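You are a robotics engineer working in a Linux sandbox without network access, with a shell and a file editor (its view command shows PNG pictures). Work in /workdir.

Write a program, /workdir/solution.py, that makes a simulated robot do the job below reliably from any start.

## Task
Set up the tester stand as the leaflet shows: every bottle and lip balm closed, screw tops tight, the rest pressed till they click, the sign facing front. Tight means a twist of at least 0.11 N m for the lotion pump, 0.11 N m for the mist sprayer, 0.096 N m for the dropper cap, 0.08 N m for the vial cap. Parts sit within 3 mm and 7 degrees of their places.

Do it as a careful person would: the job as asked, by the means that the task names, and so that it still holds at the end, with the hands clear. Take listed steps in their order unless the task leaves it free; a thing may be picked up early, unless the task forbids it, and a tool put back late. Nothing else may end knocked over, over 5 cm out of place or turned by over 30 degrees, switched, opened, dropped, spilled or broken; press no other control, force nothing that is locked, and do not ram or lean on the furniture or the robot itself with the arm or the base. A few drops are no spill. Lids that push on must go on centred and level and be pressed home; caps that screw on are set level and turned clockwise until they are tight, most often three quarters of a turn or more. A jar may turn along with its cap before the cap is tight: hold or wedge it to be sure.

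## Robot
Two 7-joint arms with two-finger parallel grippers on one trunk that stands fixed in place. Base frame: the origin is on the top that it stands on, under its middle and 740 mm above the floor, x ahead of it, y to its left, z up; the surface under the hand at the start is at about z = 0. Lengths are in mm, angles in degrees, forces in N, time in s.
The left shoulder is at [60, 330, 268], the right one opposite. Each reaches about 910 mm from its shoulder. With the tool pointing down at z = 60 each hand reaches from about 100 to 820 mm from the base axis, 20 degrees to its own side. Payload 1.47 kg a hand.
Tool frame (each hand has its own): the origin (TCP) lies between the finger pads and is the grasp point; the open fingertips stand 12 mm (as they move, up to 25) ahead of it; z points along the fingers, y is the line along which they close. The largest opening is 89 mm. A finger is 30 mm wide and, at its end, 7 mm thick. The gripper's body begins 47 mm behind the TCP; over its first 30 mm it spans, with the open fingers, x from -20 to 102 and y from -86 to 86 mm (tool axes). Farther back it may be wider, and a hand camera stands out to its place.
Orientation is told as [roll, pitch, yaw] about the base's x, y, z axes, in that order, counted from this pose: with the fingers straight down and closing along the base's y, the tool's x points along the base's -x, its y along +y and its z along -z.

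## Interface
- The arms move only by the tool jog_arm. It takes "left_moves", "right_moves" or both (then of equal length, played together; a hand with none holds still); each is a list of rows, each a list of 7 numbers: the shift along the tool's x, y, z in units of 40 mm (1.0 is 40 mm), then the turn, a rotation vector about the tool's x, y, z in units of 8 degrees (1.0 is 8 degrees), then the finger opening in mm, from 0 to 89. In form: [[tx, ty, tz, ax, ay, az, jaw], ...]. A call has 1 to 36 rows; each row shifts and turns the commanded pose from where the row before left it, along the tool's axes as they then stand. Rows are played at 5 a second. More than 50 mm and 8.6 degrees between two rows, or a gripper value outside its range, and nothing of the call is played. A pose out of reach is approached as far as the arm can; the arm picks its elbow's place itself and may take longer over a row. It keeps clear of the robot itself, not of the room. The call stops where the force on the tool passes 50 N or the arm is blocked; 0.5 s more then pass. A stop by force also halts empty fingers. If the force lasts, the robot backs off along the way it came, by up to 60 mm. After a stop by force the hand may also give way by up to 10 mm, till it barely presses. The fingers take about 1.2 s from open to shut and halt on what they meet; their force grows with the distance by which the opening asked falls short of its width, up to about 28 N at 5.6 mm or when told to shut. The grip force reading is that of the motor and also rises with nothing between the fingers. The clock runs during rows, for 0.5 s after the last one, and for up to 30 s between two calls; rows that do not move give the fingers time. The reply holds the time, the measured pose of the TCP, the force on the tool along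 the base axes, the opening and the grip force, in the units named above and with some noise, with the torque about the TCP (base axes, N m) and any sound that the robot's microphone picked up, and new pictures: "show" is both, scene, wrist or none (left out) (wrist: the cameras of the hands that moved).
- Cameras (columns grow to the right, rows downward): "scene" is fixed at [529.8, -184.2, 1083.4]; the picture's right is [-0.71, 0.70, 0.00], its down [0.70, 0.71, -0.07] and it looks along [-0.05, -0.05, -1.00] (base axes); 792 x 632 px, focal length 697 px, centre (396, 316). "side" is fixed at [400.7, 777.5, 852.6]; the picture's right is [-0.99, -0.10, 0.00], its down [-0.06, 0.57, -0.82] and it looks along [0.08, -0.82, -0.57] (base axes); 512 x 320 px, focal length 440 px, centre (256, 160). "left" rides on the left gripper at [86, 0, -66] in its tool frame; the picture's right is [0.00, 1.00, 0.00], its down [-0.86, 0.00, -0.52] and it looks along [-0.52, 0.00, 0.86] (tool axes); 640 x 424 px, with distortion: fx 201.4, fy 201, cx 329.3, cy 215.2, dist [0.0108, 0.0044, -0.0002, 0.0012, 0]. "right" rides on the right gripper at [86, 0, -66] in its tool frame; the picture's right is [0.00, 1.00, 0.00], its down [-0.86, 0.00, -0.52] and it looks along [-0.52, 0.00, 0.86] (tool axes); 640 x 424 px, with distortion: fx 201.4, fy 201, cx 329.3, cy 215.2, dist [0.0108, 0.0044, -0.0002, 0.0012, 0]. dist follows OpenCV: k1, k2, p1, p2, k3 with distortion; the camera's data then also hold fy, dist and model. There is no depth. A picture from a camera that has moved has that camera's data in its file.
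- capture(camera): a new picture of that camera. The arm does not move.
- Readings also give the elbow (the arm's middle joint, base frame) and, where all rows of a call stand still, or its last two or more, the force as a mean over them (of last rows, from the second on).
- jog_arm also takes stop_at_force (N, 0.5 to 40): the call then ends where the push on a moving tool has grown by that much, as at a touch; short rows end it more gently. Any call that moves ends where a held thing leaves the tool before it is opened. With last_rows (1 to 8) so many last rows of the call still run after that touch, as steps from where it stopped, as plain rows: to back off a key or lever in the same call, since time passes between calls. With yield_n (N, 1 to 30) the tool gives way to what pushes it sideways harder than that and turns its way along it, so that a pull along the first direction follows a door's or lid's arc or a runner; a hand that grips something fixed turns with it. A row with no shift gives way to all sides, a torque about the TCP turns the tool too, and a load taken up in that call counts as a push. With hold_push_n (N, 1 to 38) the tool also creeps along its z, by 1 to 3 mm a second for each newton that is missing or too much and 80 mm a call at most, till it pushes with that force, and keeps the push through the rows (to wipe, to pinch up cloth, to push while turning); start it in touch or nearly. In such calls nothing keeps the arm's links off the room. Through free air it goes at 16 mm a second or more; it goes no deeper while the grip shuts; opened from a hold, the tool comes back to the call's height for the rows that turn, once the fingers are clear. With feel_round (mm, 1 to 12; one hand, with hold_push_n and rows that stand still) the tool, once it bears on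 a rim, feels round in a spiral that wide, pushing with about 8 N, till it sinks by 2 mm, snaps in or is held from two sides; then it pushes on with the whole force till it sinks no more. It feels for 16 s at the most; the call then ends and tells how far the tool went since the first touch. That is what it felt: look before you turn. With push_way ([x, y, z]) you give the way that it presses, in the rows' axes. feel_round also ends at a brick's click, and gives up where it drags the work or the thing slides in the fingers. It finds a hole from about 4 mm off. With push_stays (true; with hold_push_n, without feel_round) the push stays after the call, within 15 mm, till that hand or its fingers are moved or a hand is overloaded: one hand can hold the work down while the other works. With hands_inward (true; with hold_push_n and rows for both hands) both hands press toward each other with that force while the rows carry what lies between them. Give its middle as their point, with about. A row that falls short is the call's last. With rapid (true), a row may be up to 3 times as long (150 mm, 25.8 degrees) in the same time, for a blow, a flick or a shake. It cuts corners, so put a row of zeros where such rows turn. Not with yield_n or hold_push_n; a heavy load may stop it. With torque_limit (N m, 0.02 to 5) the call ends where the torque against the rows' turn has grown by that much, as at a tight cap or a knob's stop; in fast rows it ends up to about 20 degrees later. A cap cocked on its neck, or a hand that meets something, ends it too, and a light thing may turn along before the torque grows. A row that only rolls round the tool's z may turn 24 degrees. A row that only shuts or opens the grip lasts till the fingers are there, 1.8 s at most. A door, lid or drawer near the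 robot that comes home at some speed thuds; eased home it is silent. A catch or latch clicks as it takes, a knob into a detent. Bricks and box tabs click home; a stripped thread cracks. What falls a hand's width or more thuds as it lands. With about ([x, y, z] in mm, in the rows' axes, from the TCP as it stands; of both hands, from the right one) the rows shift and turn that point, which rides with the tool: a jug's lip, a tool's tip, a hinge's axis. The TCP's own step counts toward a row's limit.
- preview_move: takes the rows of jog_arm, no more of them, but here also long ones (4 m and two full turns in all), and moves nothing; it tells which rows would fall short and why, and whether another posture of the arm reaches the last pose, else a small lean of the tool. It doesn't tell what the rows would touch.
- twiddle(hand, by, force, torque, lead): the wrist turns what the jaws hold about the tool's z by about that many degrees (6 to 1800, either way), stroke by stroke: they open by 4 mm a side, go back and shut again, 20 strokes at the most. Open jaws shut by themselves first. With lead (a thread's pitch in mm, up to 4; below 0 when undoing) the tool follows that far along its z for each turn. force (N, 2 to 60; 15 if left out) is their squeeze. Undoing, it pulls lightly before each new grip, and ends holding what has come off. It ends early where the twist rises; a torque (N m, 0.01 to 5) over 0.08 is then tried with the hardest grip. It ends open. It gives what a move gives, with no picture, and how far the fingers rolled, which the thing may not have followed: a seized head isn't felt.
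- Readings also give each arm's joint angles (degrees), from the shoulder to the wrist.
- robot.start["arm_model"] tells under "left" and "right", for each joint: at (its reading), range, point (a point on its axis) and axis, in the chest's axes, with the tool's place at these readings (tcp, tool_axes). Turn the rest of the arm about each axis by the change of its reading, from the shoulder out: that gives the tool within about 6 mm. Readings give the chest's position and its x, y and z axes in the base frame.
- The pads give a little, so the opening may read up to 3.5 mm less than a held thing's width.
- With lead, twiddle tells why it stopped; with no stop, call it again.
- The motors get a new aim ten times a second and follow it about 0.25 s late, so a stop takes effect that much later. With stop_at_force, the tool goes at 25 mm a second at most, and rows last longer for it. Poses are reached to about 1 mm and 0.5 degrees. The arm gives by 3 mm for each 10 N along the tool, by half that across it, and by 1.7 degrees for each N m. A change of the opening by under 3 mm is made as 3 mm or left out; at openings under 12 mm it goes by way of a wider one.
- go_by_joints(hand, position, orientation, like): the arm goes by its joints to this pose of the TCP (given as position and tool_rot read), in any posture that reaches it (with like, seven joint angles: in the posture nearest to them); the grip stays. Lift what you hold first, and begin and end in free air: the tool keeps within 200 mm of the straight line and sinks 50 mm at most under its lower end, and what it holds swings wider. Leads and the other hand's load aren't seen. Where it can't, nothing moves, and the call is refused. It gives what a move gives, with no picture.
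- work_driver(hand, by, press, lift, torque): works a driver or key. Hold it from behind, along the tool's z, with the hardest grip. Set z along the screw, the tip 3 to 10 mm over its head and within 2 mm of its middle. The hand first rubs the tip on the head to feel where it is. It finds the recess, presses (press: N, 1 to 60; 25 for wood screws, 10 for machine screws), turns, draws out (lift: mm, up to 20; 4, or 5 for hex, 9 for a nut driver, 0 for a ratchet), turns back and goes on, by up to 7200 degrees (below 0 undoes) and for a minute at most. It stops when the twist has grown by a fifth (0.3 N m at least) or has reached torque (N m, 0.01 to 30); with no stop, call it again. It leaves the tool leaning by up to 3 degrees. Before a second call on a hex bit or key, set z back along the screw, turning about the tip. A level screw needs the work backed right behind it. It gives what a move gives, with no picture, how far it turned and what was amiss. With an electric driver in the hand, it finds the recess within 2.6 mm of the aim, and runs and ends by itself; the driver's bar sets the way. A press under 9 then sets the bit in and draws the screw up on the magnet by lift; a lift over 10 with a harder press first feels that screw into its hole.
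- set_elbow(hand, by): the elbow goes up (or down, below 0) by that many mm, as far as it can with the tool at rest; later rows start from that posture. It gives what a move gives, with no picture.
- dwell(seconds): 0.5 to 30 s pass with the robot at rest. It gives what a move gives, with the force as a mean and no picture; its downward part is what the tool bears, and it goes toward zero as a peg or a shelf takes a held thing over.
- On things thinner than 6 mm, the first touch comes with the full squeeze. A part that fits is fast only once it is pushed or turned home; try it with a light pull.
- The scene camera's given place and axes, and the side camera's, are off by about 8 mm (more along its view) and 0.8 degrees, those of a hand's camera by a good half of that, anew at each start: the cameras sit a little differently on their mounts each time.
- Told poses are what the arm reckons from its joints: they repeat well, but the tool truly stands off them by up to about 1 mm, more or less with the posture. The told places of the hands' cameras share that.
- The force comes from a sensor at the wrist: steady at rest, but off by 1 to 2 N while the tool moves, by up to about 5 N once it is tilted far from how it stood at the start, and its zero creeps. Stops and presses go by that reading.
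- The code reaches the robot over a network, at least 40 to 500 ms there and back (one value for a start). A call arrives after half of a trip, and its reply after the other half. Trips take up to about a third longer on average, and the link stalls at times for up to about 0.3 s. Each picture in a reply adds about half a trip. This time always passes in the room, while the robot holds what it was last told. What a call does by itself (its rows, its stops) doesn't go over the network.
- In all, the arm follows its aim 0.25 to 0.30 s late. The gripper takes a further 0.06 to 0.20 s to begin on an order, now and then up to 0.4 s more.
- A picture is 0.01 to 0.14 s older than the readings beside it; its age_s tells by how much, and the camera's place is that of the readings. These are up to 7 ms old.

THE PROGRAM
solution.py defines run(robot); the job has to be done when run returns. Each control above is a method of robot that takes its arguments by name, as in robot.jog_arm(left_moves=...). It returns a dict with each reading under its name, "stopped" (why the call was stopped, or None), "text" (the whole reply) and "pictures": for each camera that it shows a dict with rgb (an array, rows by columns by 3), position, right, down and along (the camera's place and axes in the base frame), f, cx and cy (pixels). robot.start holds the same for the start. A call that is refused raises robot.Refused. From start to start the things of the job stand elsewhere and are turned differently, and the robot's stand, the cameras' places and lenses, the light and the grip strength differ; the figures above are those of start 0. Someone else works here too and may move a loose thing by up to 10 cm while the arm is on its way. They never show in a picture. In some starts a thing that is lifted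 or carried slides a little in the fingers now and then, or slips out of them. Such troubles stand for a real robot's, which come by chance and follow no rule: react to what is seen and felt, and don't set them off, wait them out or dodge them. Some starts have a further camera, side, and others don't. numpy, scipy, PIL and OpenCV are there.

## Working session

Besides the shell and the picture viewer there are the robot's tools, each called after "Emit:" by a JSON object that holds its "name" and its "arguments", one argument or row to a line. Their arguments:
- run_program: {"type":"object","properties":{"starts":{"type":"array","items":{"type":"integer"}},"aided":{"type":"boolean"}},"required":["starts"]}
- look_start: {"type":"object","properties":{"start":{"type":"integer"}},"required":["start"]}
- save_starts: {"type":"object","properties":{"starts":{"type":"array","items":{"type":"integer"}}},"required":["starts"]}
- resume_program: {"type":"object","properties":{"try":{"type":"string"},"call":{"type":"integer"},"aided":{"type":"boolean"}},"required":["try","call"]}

Start 0 reads:
t: 0.0
left_position: [317.2, -43.3, 366.2]
left_tool_rot: [0.0, 0.1, 0.0]
left_contact_force: [0.0, 0.0, 0.0]
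left_moment: [0.0, 0.0, 0.0]
left_grip_width: 88.9
left_grip_force: 0.1
left_joint angles: [51.1, -4.4, 4.1, 99.1, 0.4, 85.3, -124.9]
left_elbow: [76.1, 305.2, 564.0]
right_position: [435.4, -470.0, 294.1]
right_tool_rot: [0.0, 0.0, 0.1]
right_contact_force: [0.0, 0.0, 0.0]
right_moment: [0.0, 0.0, 0.0]
right_grip_width: 88.9
right_grip_force: 0.0
right_joint angles: [-72.5, -22.3, 44.2, 121.2, 15.8, 75.7, 145.5]
right_elbow: [72.0, -246.2, 553.0]
chest position: [-0.0, 0.0, 268.0]
chest axes: [[1.0, 0.0004, 0.0], [-0.0004, 1.0, 0.0], [0.0, 0.0, 1.0]]
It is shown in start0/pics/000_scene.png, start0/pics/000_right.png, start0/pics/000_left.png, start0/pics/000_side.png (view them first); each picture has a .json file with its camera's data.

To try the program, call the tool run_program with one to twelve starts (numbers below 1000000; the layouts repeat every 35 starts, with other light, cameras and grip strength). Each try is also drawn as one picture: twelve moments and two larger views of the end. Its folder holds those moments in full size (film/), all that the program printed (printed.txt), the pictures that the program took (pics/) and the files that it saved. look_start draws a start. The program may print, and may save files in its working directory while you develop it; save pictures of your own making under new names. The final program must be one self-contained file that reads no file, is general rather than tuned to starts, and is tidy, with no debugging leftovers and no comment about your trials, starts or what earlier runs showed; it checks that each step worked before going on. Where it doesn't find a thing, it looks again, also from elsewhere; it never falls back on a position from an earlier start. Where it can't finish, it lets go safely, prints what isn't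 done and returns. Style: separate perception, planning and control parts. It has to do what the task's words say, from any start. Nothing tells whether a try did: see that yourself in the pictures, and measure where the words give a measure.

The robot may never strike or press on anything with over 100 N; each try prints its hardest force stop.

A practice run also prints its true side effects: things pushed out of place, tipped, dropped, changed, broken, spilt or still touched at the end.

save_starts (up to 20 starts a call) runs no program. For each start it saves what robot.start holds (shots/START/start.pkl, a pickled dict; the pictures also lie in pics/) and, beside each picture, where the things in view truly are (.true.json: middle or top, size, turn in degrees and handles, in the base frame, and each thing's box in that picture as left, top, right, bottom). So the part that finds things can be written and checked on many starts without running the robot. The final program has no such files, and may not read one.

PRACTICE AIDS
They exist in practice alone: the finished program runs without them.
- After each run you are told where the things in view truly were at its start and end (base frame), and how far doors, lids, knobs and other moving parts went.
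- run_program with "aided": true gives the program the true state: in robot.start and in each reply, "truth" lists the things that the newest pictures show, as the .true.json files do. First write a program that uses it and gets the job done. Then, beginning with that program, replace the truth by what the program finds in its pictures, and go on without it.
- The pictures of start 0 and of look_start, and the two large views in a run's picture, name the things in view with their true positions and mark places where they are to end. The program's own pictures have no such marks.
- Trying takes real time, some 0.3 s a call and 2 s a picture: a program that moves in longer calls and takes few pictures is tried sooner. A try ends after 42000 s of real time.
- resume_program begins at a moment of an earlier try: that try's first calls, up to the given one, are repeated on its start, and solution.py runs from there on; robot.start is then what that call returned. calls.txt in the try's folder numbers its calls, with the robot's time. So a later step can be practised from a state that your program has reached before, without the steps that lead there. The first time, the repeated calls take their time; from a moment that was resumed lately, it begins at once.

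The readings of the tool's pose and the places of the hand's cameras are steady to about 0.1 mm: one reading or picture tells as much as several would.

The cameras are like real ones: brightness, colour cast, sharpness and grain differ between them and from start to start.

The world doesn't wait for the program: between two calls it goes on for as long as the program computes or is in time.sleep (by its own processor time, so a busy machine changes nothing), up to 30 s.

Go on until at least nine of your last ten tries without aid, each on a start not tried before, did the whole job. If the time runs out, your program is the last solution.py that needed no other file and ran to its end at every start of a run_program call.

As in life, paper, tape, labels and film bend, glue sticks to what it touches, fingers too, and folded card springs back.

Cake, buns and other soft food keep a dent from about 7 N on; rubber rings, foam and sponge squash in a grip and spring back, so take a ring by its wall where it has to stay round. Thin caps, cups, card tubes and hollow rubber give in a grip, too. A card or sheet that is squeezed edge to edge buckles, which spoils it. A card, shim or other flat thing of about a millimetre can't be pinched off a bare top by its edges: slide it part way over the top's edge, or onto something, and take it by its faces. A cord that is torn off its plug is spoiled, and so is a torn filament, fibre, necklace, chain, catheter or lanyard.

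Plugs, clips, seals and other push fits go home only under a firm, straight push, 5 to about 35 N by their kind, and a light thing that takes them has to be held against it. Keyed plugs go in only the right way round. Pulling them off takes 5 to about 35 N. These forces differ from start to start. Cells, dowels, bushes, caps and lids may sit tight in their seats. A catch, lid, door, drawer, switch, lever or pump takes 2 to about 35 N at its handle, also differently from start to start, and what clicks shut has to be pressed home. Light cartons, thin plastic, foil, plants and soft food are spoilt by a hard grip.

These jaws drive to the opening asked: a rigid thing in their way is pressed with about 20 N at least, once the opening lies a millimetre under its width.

```bash
cd /workdir; ls -laR . | head -50; cat start0/pics/*.json; nproc; free -g; python3 -V
```

```text
.:
total 16
drwxr-xr-x  4 agent agent 4096 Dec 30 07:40 .
drwxr-xr-x 22 root  root  4096 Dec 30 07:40 ..
drwxr-xr-x  2 agent agent 4096 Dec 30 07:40 pics
drwxr-xr-x  3 agent agent 4096 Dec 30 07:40 start0

./pics:
total 8
drwxr-xr-x 2 agent agent 4096 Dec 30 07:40 .
drwxr-xr-x 4 agent agent 4096 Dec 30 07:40 ..

./start0:
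total 12
drwxr-xr-x 3 agent agent 4096 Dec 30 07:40 .
drwxr-xr-x 4 agent agent 4096 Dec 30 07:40 ..
drwxr-xr-x 2 agent agent 4096 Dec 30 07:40 pics

./start0/pics:
total 1692
drwxr-xr-x 2 agent agent   4096 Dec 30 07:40 .
drwxr-xr-x 3 agent agent   4096 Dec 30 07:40 ..
-rw-r--r-- 1 agent agent    271 Jan  1  1970 000_left.json
-rw-r--r-- 1 agent agent 407161 Jan  1  1970 000_left.png
-rw-r--r-- 1 agent agent    272 Jan  1  1970 000_right.json
-rw-r--r-- 1 agent agent 373308 Jan  1  1970 000_right.png
-rw-r--r-- 1 agent agent    197 Jan  1  1970 000_scene.json
-rw-r--r-- 1 agent agent 653348 Jan  1  1970 000_scene.png
-rw-r--r-- 1 agent agent    196 Jan  1  1970 000_side.json
-rw-r--r-- 1 agent agent 262894 Jan  1  1970 000_side.png
{"position": [230.4, -43.8, 432.2], "right": [-0.0015, 1.0, -0.0006], "down": [0.8571, 0.0016, 0.5152], "along": [0.5152, 0.0003, -0.8571], "f": 201.4, "cx": 329.3, "cy": 215.2, "fy": 201.0, "dist": [0.0108, 0.0044, -0.0002, 0.0012, 0], "model": "radial", "age_s": 0.137}{"position": [348.8, -470.7, 360.1], "right": [-0.0023, 1.0, -0.0003], "down": [0.8562, 0.0021, 0.5166], "along": [0.5166, 0.0009, -0.8562], "f": 201.4, "cx": 329.3, "cy": 215.2, "fy": 201.0, "dist": [0.0108, 0.0044, -0.0002, 0.0012, 0], "model": "radial", "age_s": 0.111}{"position": [529.8, -184.2, 1083.4], "right": [-0.7146, 0.6995, 0.0], "down": [0.6979, 0.7129, -0.0692], "along": [-0.0484, -0.0494, -0.9976], "f": 697.0, "cx": 396.0, "cy": 316.0, "age_s": 0.118}{"position": [400.7, 777.5, 852.6], "right": [-0.9949, -0.1004, 0.0], "down": [-0.0572, 0.5674, -0.8214], "along": [0.0825, -0.8173, -0.5703], "f": 439.6, "cx": 256.0, "cy": 160.0, "age_s": 0.108}2
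               total        used        free      shared  buff/cache   available
Mem:               3           0           3           0           0           3
Swap:              0           0           0
Python 3.13.15
```

View /workdir/start0/pics/000_scene.png

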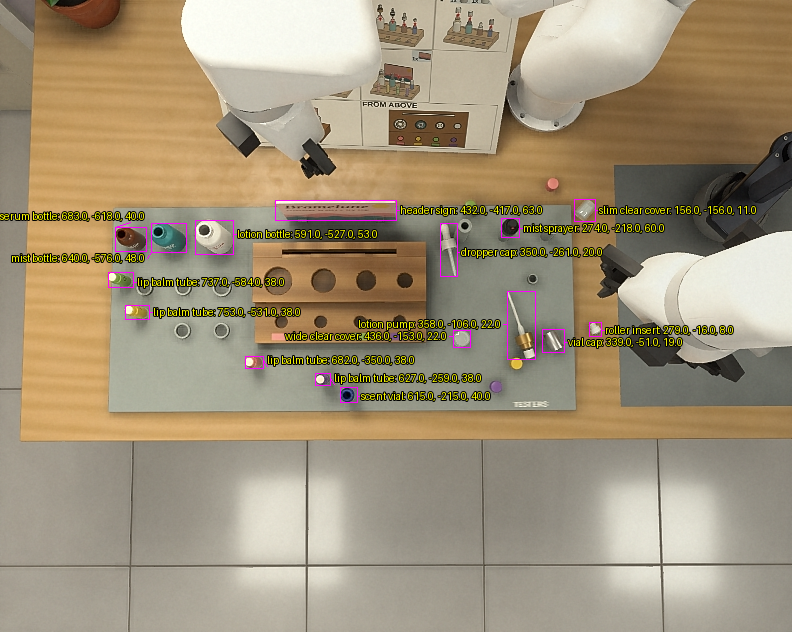

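View /workdir/start0/pics/000_right.png

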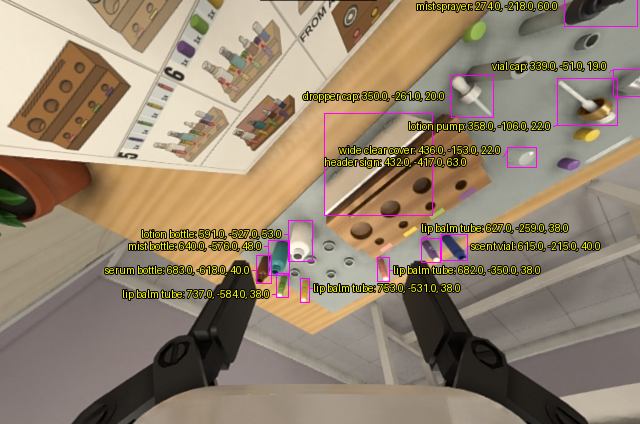

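View /workdir/start0/pics/000_left.png

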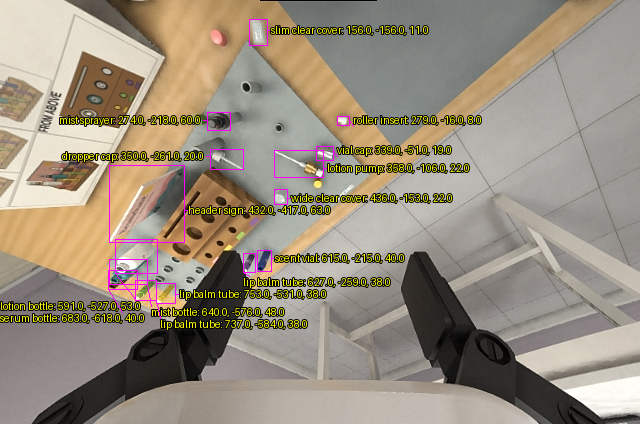

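View /workdir/start0/pics/000_side.png

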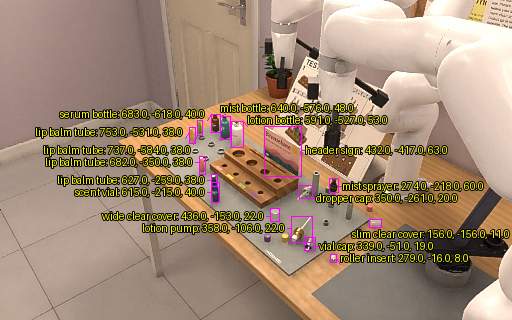

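Emit:
{"name": "save_starts", "arguments": {
  "starts": [0,1,2,3,4,5,6,7,8,9,10,11,12,13,14,15,16,17,18,19]
}}

```text
shots/0: start.pkl, pics/000_scene.true.json, pics/000_right.true.json, pics/000_left.true.json, pics/000_side.true.json
shots/1: start.pkl, pics/000_scene.true.json, pics/000_right.true.json, pics/000_left.true.json, pics/000_side.true.json
shots/2: start.pkl, pics/000_scene.true.json, pics/000_right.true.json, pics/000_left.true.json, pics/000_side.true.json
shots/3: start.pkl, pics/000_scene.true.json, pics/000_right.true.json, pics/000_left.true.json, pics/000_side.true.json
shots/4: start.pkl, pics/000_scene.true.json, pics/000_right.true.json, pics/000_left.true.json, pics/000_side.true.json
shots/5: start.pkl, pics/000_scene.true.json, pics/000_right.true.json, pics/000_left.true.json, pics/000_side.true.json
shots/6: start.pkl, pics/000_scene.true.json, pics/000_right.true.json, pics/000_left.true.json, pics/000_side.true.json
shots/7: start.pkl, pics/000_scene.true.json, pics/000_right.true.json, pics/000_left.true.json, pics/000_side.true.json
shots/8: start.pkl, pics/000_scene.true.json, pics/000_right.true.json, pics/000_left.true.json, pics/000_side.true.json
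shots/9: start.pkl, pics/000_scene.true.json, pics/000_right.true.json, pics/000_left.true.json, pics/000_side.true.json
shots/10: start.pkl, pics/000_scene.true.json, pics/000_right.true.json, pics/000_left.true.json, pics/000_side.true.json
shots/11: start.pkl, pics/000_scene.true.json, pics/000_right.true.json, pics/000_left.true.json, pics/000_side.true.json
shots/12: start.pkl, pics/000_scene.true.json, pics/000_right.true.json, pics/000_left.true.json, pics/000_side.true.json
shots/13: start.pkl, pics/000_scene.true.json, pics/000_right.true.json, pics/000_left.true.json, pics/000_side.true.json
shots/14: start.pkl, pics/000_scene.true.json, pics/000_right.true.json, pics/000_left.true.json, pics/000_side.true.json
shots/15: start.pkl, pics/000_scene.true.json, pics/000_right.true.json, pics/000_left.true.json, pics/000_side.true.json
shots/16: start.pkl, pics/000_scene.true.json, pics/000_right.true.json, pics/000_left.true.json, pics/000_side.true.json
shots/17: start.pkl, pics/000_scene.true.json, pics/000_right.true.json, pics/000_left.true.json, pics/000_side.true.json
shots/18: start.pkl, pics/000_scene.true.json, pics/000_right.true.json, pics/000_left.true.json, pics/000_side.true.json
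shots/19: start.pkl, pics/000_scene.true.json, pics/000_right.true.json, pics/000_left.true.json, pics/000_side.true.json
```

Emit:
{"name": "save_starts", "arguments": {
  "starts": [20,21,22,23,24,25,26,27,28,29,30,31,32,33,34]
}}

```text
shots/20: start.pkl, pics/000_scene.true.json, pics/000_right.true.json, pics/000_left.true.json, pics/000_side.true.json
shots/21: start.pkl, pics/000_scene.true.json, pics/000_right.true.json, pics/000_left.true.json, pics/000_side.true.json
shots/22: start.pkl, pics/000_scene.true.json, pics/000_right.true.json, pics/000_left.true.json, pics/000_side.true.json
shots/23: start.pkl, pics/000_scene.true.json, pics/000_right.true.json, pics/000_left.true.json, pics/000_side.true.json
shots/24: start.pkl, pics/000_scene.true.json, pics/000_right.true.json, pics/000_left.true.json, pics/000_side.true.json
shots/25: start.pkl, pics/000_scene.true.json, pics/000_right.true.json, pics/000_left.true.json, pics/000_side.true.json
shots/26: start.pkl, pics/000_scene.true.json, pics/000_right.true.json, pics/000_left.true.json, pics/000_side.true.json
shots/27: start.pkl, pics/000_scene.true.json, pics/000_right.true.json, pics/000_left.true.json, pics/000_side.true.json
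shots/28: start.pkl, pics/000_scene.true.json, pics/000_right.true.json, pics/000_left.true.json, pics/000_side.true.json
shots/29: start.pkl, pics/000_scene.true.json, pics/000_right.true.json, pics/000_left.true.json, pics/000_side.true.json
shots/30: start.pkl, pics/000_scene.true.json, pics/000_right.true.json, pics/000_left.true.json, pics/000_side.true.json
shots/31: start.pkl, pics/000_scene.true.json, pics/000_right.true.json, pics/000_left.true.json, pics/000_side.true.json
shots/32: start.pkl, pics/000_scene.true.json, pics/000_right.true.json, pics/000_left.true.json, pics/000_side.true.json
shots/33: start.pkl, pics/000_scene.true.json, pics/000_right.true.json, pics/000_left.true.json, pics/000_side.true.json
shots/34: start.pkl, pics/000_scene.true.json, pics/000_right.true.json, pics/000_left.true.json, pics/000_side.true.json
```

```bash
cd /workdir; ls -R shots/0; cat shots/0/pics/000_scene.true.json; echo; python3 -c "
import pickle
d=pickle.load(open('shots/0/start.pkl','rb'))
for k,v in d.items():
    if k=='pictures':
        for c,p in v.items(): print(c,{a:(b if a!='rgb' else b.shape) for a,b in p.items()})
    else: print(k,':',v)
"; pip list 2>/dev/null
```

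```text
shots/0:
pics
start.pkl

shots/0/pics:
000_left.json
000_left.png
000_left.true.json
000_right.json
000_right.png
000_right.true.json
000_scene.json
000_scene.png
000_scene.true.json
000_side.json
000_side.png
000_side.true.json
{"time_s": 0.0, "things": [{"name": "lotion bottle", "centre": [591.0, -527.0, 53.0], "size": [40.0, 40.0, 90.0], "yaw": 135.0, "tilt": 0, "foot_top_z": [8.0, 98.0], "box": [195, 220, 233, 254]}, {"name": "mist bottle", "centre": [640.0, -576.0, 48.0], "size": [34.0, 34.0, 80.0], "yaw": 135.0, "tilt": 0, "foot_top_z": [8.0, 88.0], "box": [151, 223, 186, 252]}, {"name": "serum bottle", "centre": [683.0, -618.0, 40.0], "size": [28.0, 28.0, 64.0], "yaw": 135.0, "tilt": 0, "foot_top_z": [8.0, 72.0], "box": [115, 227, 146, 251]}, {"name": "scent vial", "centre": [615.0, -215.0, 40.0], "size": [21.0, 21.0, 64.0], "yaw": 170.0, "tilt": 0, "foot_top_z": [8.0, 72.0], "box": [340, 387, 357, 402]}, {"name": "lip balm tube", "centre": [682.0, -350.0, 38.0], "size": [17.0, 17.0, 60.0], "yaw": 8.0, "tilt": 0, "foot_top_z": [8.0, 68.0], "box": [245, 356, 263, 368]}, {"name": "lip balm tube", "centre": [753.0, -531.0, 38.0], "size": [17.0, 17.0, 60.0], "yaw": -63.0, "tilt": 0, "foot_top_z": [8.0, 68.0], "box": [125, 305, 149, 319]}, {"name": "lip balm tube", "centre": [737.0, -584.0, 38.0], "size": [17.0, 17.0, 60.0], "yaw": -96.0, "tilt": 0, "foot_top_z": [8.0, 68.0], "box": [108, 272, 133, 287]}, {"name": "lip balm tube", "centre": [627.0, -259.0, 38.0], "size": [17.0, 17.0, 60.0], "yaw": -117.0, "tilt": 0, "foot_top_z": [8.0, 68.0], "box": [315, 373, 330, 385]}, {"name": "header sign", "centre": [432.0, -417.0, 63.0], "size": [170.0, 4.0, 110.0], "yaw": 135.0, "tilt": 0, "foot_top_z": [8.0, 118.0], "box": [275, 200, 396, 220]}, {"name": "lotion pump",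 "centre": [358.0, -106.0, 22.0], "size": [27.0, 27.0, 107.0], "yaw": -116.0, "tilt": 90, "foot_top_z": [8.0, 35.0], "box": [507, 291, 535, 359]}, {"name": "wide clear cover", "centre": [436.0, -153.0, 22.0], "size": [25.0, 25.0, 27.0], "yaw": 108.0, "tilt": 0, "foot_top_z": [8.0, 35.0], "box": [453, 330, 470, 347]}, {"name": "mist sprayer", "centre": [274.0, -218.0, 60.0], "size": [24.0, 24.0, 97.0], "yaw": 135.0, "tilt": 0, "foot_top_z": [11.0, 108.0], "box": [501, 218, 519, 237]}, {"name": "slim clear cover", "centre": [156.0, -156.0, 11.0], "size": [22.0, 22.0, 27.0], "yaw": -116.0, "tilt": 90, "foot_top_z": [0.0, 22.0], "box": [574, 199, 595, 221]}, {"name": "dropper cap", "centre": [350.0, -261.0, 20.0], "size": [23.0, 23.0, 84.0], "yaw": -123.0, "tilt": 90, "foot_top_z": [8.0, 31.0], "box": [440, 223, 457, 276]}, {"name": "roller insert", "centre": [279.0, -16.0, 8.0], "size": [15.0, 15.0, 21.0], "yaw": -61.0, "tilt": 90, "foot_top_z": [0.0, 15.0], "box": [589, 322, 601, 336]}, {"name": "vial cap", "centre": [339.0, -51.0, 19.0], "size": [21.0, 21.0, 29.0], "yaw": 75.0, "tilt": 90, "foot_top_z": [8.0, 29.0], "box": [542, 329, 564, 352]}]}
stopped : None
text : t: 0.0
left_position: [317.2, -43.3, 366.2]
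left_tool_rot: [0.0, 0.1, 0.0]
left_contact_force: [0.0, 0.0, 0.0]
left_moment: [0.0, 0.0, 0.0]
left_grip_width: 88.9
left_grip_force: 0.1
left_joint angles: [51.1, -4.4, 4.1, 99.1, 0.4, 85.3, -124.9]
left_elbow: [76.1, 305.2, 564.0]
right_position: [435.4, -470.0, 294.1]
right_tool_rot: [0.0, 0.0, 0.1]
right_contact_force: [0.0, 0.0, 0.0]
right_moment: [0.0, 0.0, 0.0]
right_grip_width: 88.9
right_grip_force: 0.0
right_joint angles: [-72.5, -22.3, 44.2, 121.2, 15.8, 75.7, 145.5]
right_elbow: [72.0, -246.2, 553.0]
chest position: [-0.0, 0.0, 268.0]
chest axes: [[1.0, 0.0004, 0.0], [-0.0004, 1.0, 0.0], [0.0, 0.0, 1.0]]
t : 0.0
left_position : [317.2, -43.3, 366.2]
left_tool_rot : [0.0, 0.1, 0.0]
left_contact_force : [0.0, 0.0, 0.0]
left_moment : [0.0, 0.0, 0.0]
left_grip_width : 88.9
left_grip_force : 0.1
left_joint angles : [51.1, -4.4, 4.1, 99.1, 0.4, 85.3, -124.9]
left_elbow : [76.1, 305.2, 564.0]
right_position : [435.4, -470.0, 294.1]
right_tool_rot : [0.0, 0.0, 0.1]
right_contact_force : [0.0, 0.0, 0.0]
right_moment : [0.0, 0.0, 0.0]
right_grip_width : 88.9
right_grip_force : 0.0
right_joint angles : [-72.5, -22.3, 44.2, 121.2, 15.8, 75.7, 145.5]
right_elbow : [72.0, -246.2, 553.0]
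chest position : [-0.0, 0.0, 268.0]
chest axes : [[1.0, 0.0004, 0.0], [-0.0004, 1.0, 0.0], [0.0, 0.0, 1.0]]
scene {'position': array([ 529.8, -184.2, 1083.4]), 'right': array([-0.7146,  0.6995,  0.    ]), 'down': array([ 0.6979,  0.7129, -0.0692]), 'along': array([-0.0484, -0.0494, -0.9976]), 'f': 697.0, 'cx': 396.0, 'cy': 316.0, 'age_s': 0.118, 'rgb': (632, 792, 3)}
right {'position': array([ 348.8, -470.7,  360.1]), 'right': array([-2.3e-03,  1.0e+00, -3.0e-04]), 'down': array([0.8562, 0.0021, 0.5166]), 'along': array([ 0.5166,  0.0009, -0.8562]), 'f': 201.4, 'cx': 329.3, 'cy': 215.2, 'fy': 201.0, 'dist': array([ 0.0108,  0.0044, -0.0002,  0.0012,  0.    ]), 'model': 'radial', 'age_s': 0.111, 'rgb': (424, 640, 3)}
left {'position': array([230.4, -43.8, 432.2]), 'right': array([-1.5e-03,  1.0e+00, -6.0e-04]), 'down': array([0.8571, 0.0016, 0.5152]), 'along': array([ 5.152e-01,  3.000e-04, -8.571e-01]), 'f': 201.4, 'cx': 329.3, 'cy': 215.2, 'fy': 201.0, 'dist': array([ 0.0108,  0.0044, -0.0002,  0.0012,  0.    ]), 'model': 'radial', 'age_s': 0.137, 'rgb': (424, 640, 3)}
side {'position': array([400.7, 777.5, 852.6]), 'right': array([-0.9949, -0.1004,  0.    ]), 'down': array([-0.0572,  0.5674, -0.8214]), 'along': array([ 0.0825, -0.8173, -0.5703]), 'f': 439.6, 'cx': 256.0, 'cy': 160.0, 'age_s': 0.108, 'rgb': (320, 512, 3)}
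arm_model : {'left': {'at': [51.06, -4.41, 4.08, 99.13, 0.44, 85.31, -124.89], 'range': [[-175.0, 175.0], [-116.0, 118.0], [-175.0, 175.0], [-3.0, 181.0], [-175.0, 175.0], [-95.0, 178.0], [-175.0, 175.0]], 'point': [[60.0, 330.0, 0.0], [60.0, 330.0, 0.0], [45.8, 347.5, 292.2], [75.7, 304.6, 296.2], [274.4, 19.2, 345.2], [274.4, 19.2, 345.2], [317.6, -43.2, 248.2]], 'axis': [[0.0, 0.0, -1.0], [0.7778, 0.6285, 0.0], [0.0483, -0.0598, -0.997], [0.8204, 0.5718, 0.0055], [-0.5702, 0.8173, 0.0824], [0.82, 0.5723, -0.0021], [0.0021, 0.0007, 1.0]], 'slides': [False, False, False, False, False, False, False], 'tcp': [317.3, -43.3, 98.4], 'tool_axes': [[-1.0, -0.0003, 0.0021], [-0.0003, 1.0, -0.0007], [-0.0021, -0.0007, -1.0]]}, 'right': {'at': [-72.47, -22.27, 44.23, 121.23, 15.82, 75.67, 145.47], 'range': [[-175.0, 175.0], [-116.0, 118.0], [-175.0, 175.0], [-3.0, 181.0], [-175.0, 175.0], [-95.0, 178.0], [-175.0, 175.0]], 'point': [[60.0, -330.0, 0.0], [60.0, -330.0, 0.0], [26.6, -224.1, 271.2], [72.0, -246.3, 285.4], [372.7, -427.1, 272.9], [372.7, -427.1, 272.9], [435.3, -470.1, 175.8]], 'axis': [[0.0, 0.0, 1.0], [0.9536, 0.3012, 0.0], [-0.1142, 0.3615, 0.9254], [0.4888, 0.8313, -0.2644], [0.7987, -0.5484, -0.2476], [0.566, 0.8244, -0.0004], [-0.0004, -0.0002, -1.0]], 'slides': [False, False, False, False, False, False, False], 'tcp': [435.3, -470.2, 26.0], 'tool_axes': [[-1.0, -0.001, 0.0004], [-0.001, 1.0, -0.0002], [-0.0004, -0.0002, -1.0]]}}
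```

```bash
cd /workdir; pip list 2>/dev/null; python3 -c "
import pickle, numpy as np, cv2
ims=[]
for s in range(35):
    d=pickle.load(open(f'shots/{s}/start.pkl','rb'))
    im=d['pictures']['scene']['rgb'][:,:,::-1].copy()
    print(s, im.shape, list(d['pictures']), d['pictures']['scene']['position'], d['pictures']['scene']['f'], d['pictures']['left']['f'], d['pictures']['left']['rgb'].shape, d['left_position'], d['right_position'])
    im=cv2.resize(im,(660,526),interpolation=cv2.INTER_AREA)
    cv2.putText(im,str(s),(10,30),0,1,(0,0,255),2)
    ims.append(im)
ims.append(ims[0]*0)
for k in range(4):
    cv2.imwrite(f'pics/m{k}.png',np.vstack([np.hstack(ims[k*9+r*3:k*9+r*3+3]) for r in range(3)]))
"; which gcc g++ cc clang
```

```text
0 (632, 792, 3) ['scene', 'right', 'left', 'side'] [ 529.8 -184.2 1083.4] 697.0 201.4 (424, 640, 3) [317.2, -43.3, 366.2] [435.4, -470.0, 294.1]
1 (632, 792, 3) ['scene', 'right', 'left', 'side'] [ 423.7 -116.8 1458.9] 868.2 201.4 (424, 640, 3) [463.0, -8.1, 285.3] [402.9, -498.3, 290.0]
2 (632, 792, 3) ['scene', 'right', 'left', 'side'] [ 531.8  -90.5 1084.5] 736.7 201.4 (424, 640, 3) [462.5, -20.5, 293.9] [282.5, -436.6, 284.1]
3 (632, 792, 3) ['scene', 'right', 'left', 'side'] [ 650.8 -183.5 1097.2] 568.8 201.4 (424, 640, 3) [388.6, -48.2, 280.8] [391.1, -483.5, 313.8]
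4 (632, 792, 3) ['scene', 'right', 'left', 'side'] [ 893.6 -159.4 1045. ] 702.8 201.4 (424, 640, 3) [460.8, -39.5, 258.2] [442.7, -463.6, 280.5]
5 (632, 792, 3) ['scene', 'right', 'left', 'side'] [1228.  -464.1  779.2] 727.6 201.4 (424, 640, 3) [457.1, -73.5, 236.5] [408.1, -494.8, 273.9]
6 (632, 792, 3) ['scene', 'right', 'left', 'side'] [ 801.8 -308.2 1013.3] 631.5 201.4 (424, 640, 3) [389.8, -37.9, 309.5] [408.5, -493.3, 261.6]
7 (632, 792, 3) ['scene', 'right', 'left', 'side'] [ 850.7 -237.  1053.4] 670.0 201.4 (424, 640, 3) [490.9, -17.5, 300.8] [401.7, -498.8, 271.7]
8 (632, 792, 3) ['scene', 'right', 'left', 'side'] [ 806.1 -366.5 1046.5] 714.9 201.4 (424, 640, 3) [390.1, -32.0, 315.5] [400.6, -500.1, 314.5]
9 (632, 792, 3) ['scene', 'right', 'left', 'side'] [ 543.2 -102.7 1051.6] 689.3 201.4 (424, 640, 3) [462.8, -10.9, 311.1] [382.4, -514.7, 284.9]
10 (632, 792, 3) ['scene', 'right', 'left', 'side'] [ 737.  -201.2 1083.9] 690.5 201.4 (424, 640, 3) [462.8, 0.4, 324.8] [451.7, -471.0, 317.7]
11 (632, 792, 3) ['scene', 'right', 'left', 'side'] [ 715.  -302.1 1088.5] 650.8 201.4 (424, 640, 3) [456.5, -77.4, 261.4] [387.4, -510.8, 324.9]
12 (632, 792, 3) ['scene', 'right', 'left', 'side'] [ 871.6 -111.6 1074.5] 808.7 201.4 (424, 640, 3) [462.9, -10.6, 271.9] [337.6, -365.8, 342.2]
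13 (632, 792, 3) ['scene', 'right', 'left', 'side'] [ 954.1 -131.4 1355. ] 868.2 201.4 (424, 640, 3) [388.2, -48.6, 316.9] [390.5, -426.0, 282.3]
14 (632, 792, 3) ['scene', 'right', 'left', 'side'] [ 812.2 -324.9 1077.5] 683.6 201.4 (424, 640, 3) [386.0, -64.3, 311.3] [371.6, -525.5, 270.3]
15 (632, 792, 3) ['scene', 'right', 'left', 'side'] [ 638.7 -244.  1060.6] 741.5 201.4 (424, 640, 3) [385.6, -68.6, 331.3] [390.4, -493.1, 299.8]
16 (632, 792, 3) ['scene', 'right', 'left', 'side'] [ 905.1 -216.3 1347.7] 840.2 201.4 (424, 640, 3) [388.7, -51.4, 313.6] [410.3, -483.2, 316.5]
17 (632, 792, 3) ['scene', 'right', 'left', 'side'] [ 669.5    1.6 1035.5] 690.7 201.4 (424, 640, 3) [390.6, -29.7, 310.2] [373.6, -520.7, 310.1]
18 (632, 792, 3) ['scene', 'right', 'left', 'side'] [ 806.8  -40.1 1037.5] 800.8 201.4 (424, 640, 3) [388.6, -49.0, 330.4] [421.1, -482.9, 267.8]
19 (632, 792, 3) ['scene', 'right', 'left', 'side'] [ 666.6 -220.1 1097.6] 744.7 201.4 (424, 640, 3) [389.6, -40.3, 336.4] [330.6, -471.8, 302.5]
20 (632, 792, 3) ['scene', 'right', 'left', 'side'] [ 699.8 -303.7 1122.1] 838.5 201.4 (424, 640, 3) [462.7, -0.5, 259.9] [398.9, -433.1, 267.4]
21 (632, 792, 3) ['scene', 'right', 'left', 'side'] [ 716.6 -226.  1039.3] 848.4 201.4 (424, 640, 3) [462.4, -11.3, 365.8] [341.7, -410.4, 354.8]
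22 (632, 792, 3) ['scene', 'right', 'left', 'side'] [ 581.  -144.2 1071. ] 672.5 201.4 (424, 640, 3) [318.0, -40.3, 366.5] [417.1, -457.8, 276.9]
23 (632, 792, 3) ['scene', 'right', 'left', 'side'] [ 573.7 -192.5 1072. ] 656.8 201.4 (424, 640, 3) [391.1, -24.4, 359.3] [380.9, -442.7, 340.7]
24 (632, 792, 3) ['scene', 'right', 'left', 'side'] [ 409.2   86.1 1032.7] 697.2 201.4 (424, 640, 3) [490.1, -11.9, 257.2] [382.6, -513.3, 301.1]
25 (632, 792, 3) ['scene', 'right', 'left', 'side'] [ 784.  -146.8 1011.3] 737.5 201.4 (424, 640, 3) [318.5, -36.6, 366.5] [342.6, -510.4, 360.4]
26 (632, 792, 3) ['scene', 'right', 'left', 'side'] [ 622.3 -527.1 1077.4] 677.9 201.4 (424, 640, 3) [462.8, -2.1, 320.3] [383.0, -513.4, 334.5]
27 (632, 792, 3) ['scene', 'right', 'left', 'side'] [ 892.7 -408.8 1060. ] 765.3 201.4 (424, 640, 3) [456.2, -77.6, 282.1] [427.6, -477.4, 287.0]
28 (632, 792, 3) ['scene', 'right', 'left', 'side'] [1227.3 -531.5  726.3] 794.4 201.4 (424, 640, 3) [383.9, -73.9, 355.2] [275.4, -412.9, 308.8]
29 (632, 792, 3) ['scene', 'right', 'left', 'side'] [ 711.5   47.2 1380. ] 868.2 201.4 (424, 640, 3) [461.6, -35.2, 236.5] [414.4, -468.7, 359.9]
30 (632, 792, 3) ['scene', 'right', 'left', 'side'] [ 761.8 -175.1 1086.9] 709.5 201.4 (424, 640, 3) [461.8, -29.7, 341.8] [418.8, -484.7, 278.0]
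31 (632, 792, 3) ['scene', 'right', 'left', 'side'] [ 447.9 -356.9 1084.6] 753.3 201.4 (424, 640, 3) [454.3, -88.7, 287.4] [380.0, -516.2, 344.2]
32 (632, 792, 3) ['scene', 'right', 'left', 'side'] [ 708.6 -167.8 1139.6] 738.1 201.4 (424, 640, 3) [386.2, -66.1, 299.3] [375.5, -452.3, 338.2]
33 (632, 792, 3) ['scene', 'right', 'left', 'side'] [ 991.4 -160.2 1343.4] 868.0 201.4 (424, 640, 3) [509.3, -23.5, 289.3] [393.7, -505.0, 336.2]
34 (632, 792, 3) ['scene', 'right', 'left', 'side'] [ 361.  -431.1 1076.1] 706.3 201.4 (424, 640, 3) [388.3, -53.6, 286.2] [347.2, -472.0, 365.4]which: no gcc in (/usr/local/sbin:/usr/local/bin:/usr/sbin:/usr/bin:/sbin:/bin)
which: no g++ in (/usr/local/sbin:/usr/local/bin:/usr/sbin:/usr/bin:/sbin:/bin)
which: no cc in (/usr/local/sbin:/usr/local/bin:/usr/sbin:/usr/bin:/sbin:/bin)
which: no clang in (/usr/local/sbin:/usr/local/bin:/usr/sbin:/usr/bin:/sbin:/bin)
```

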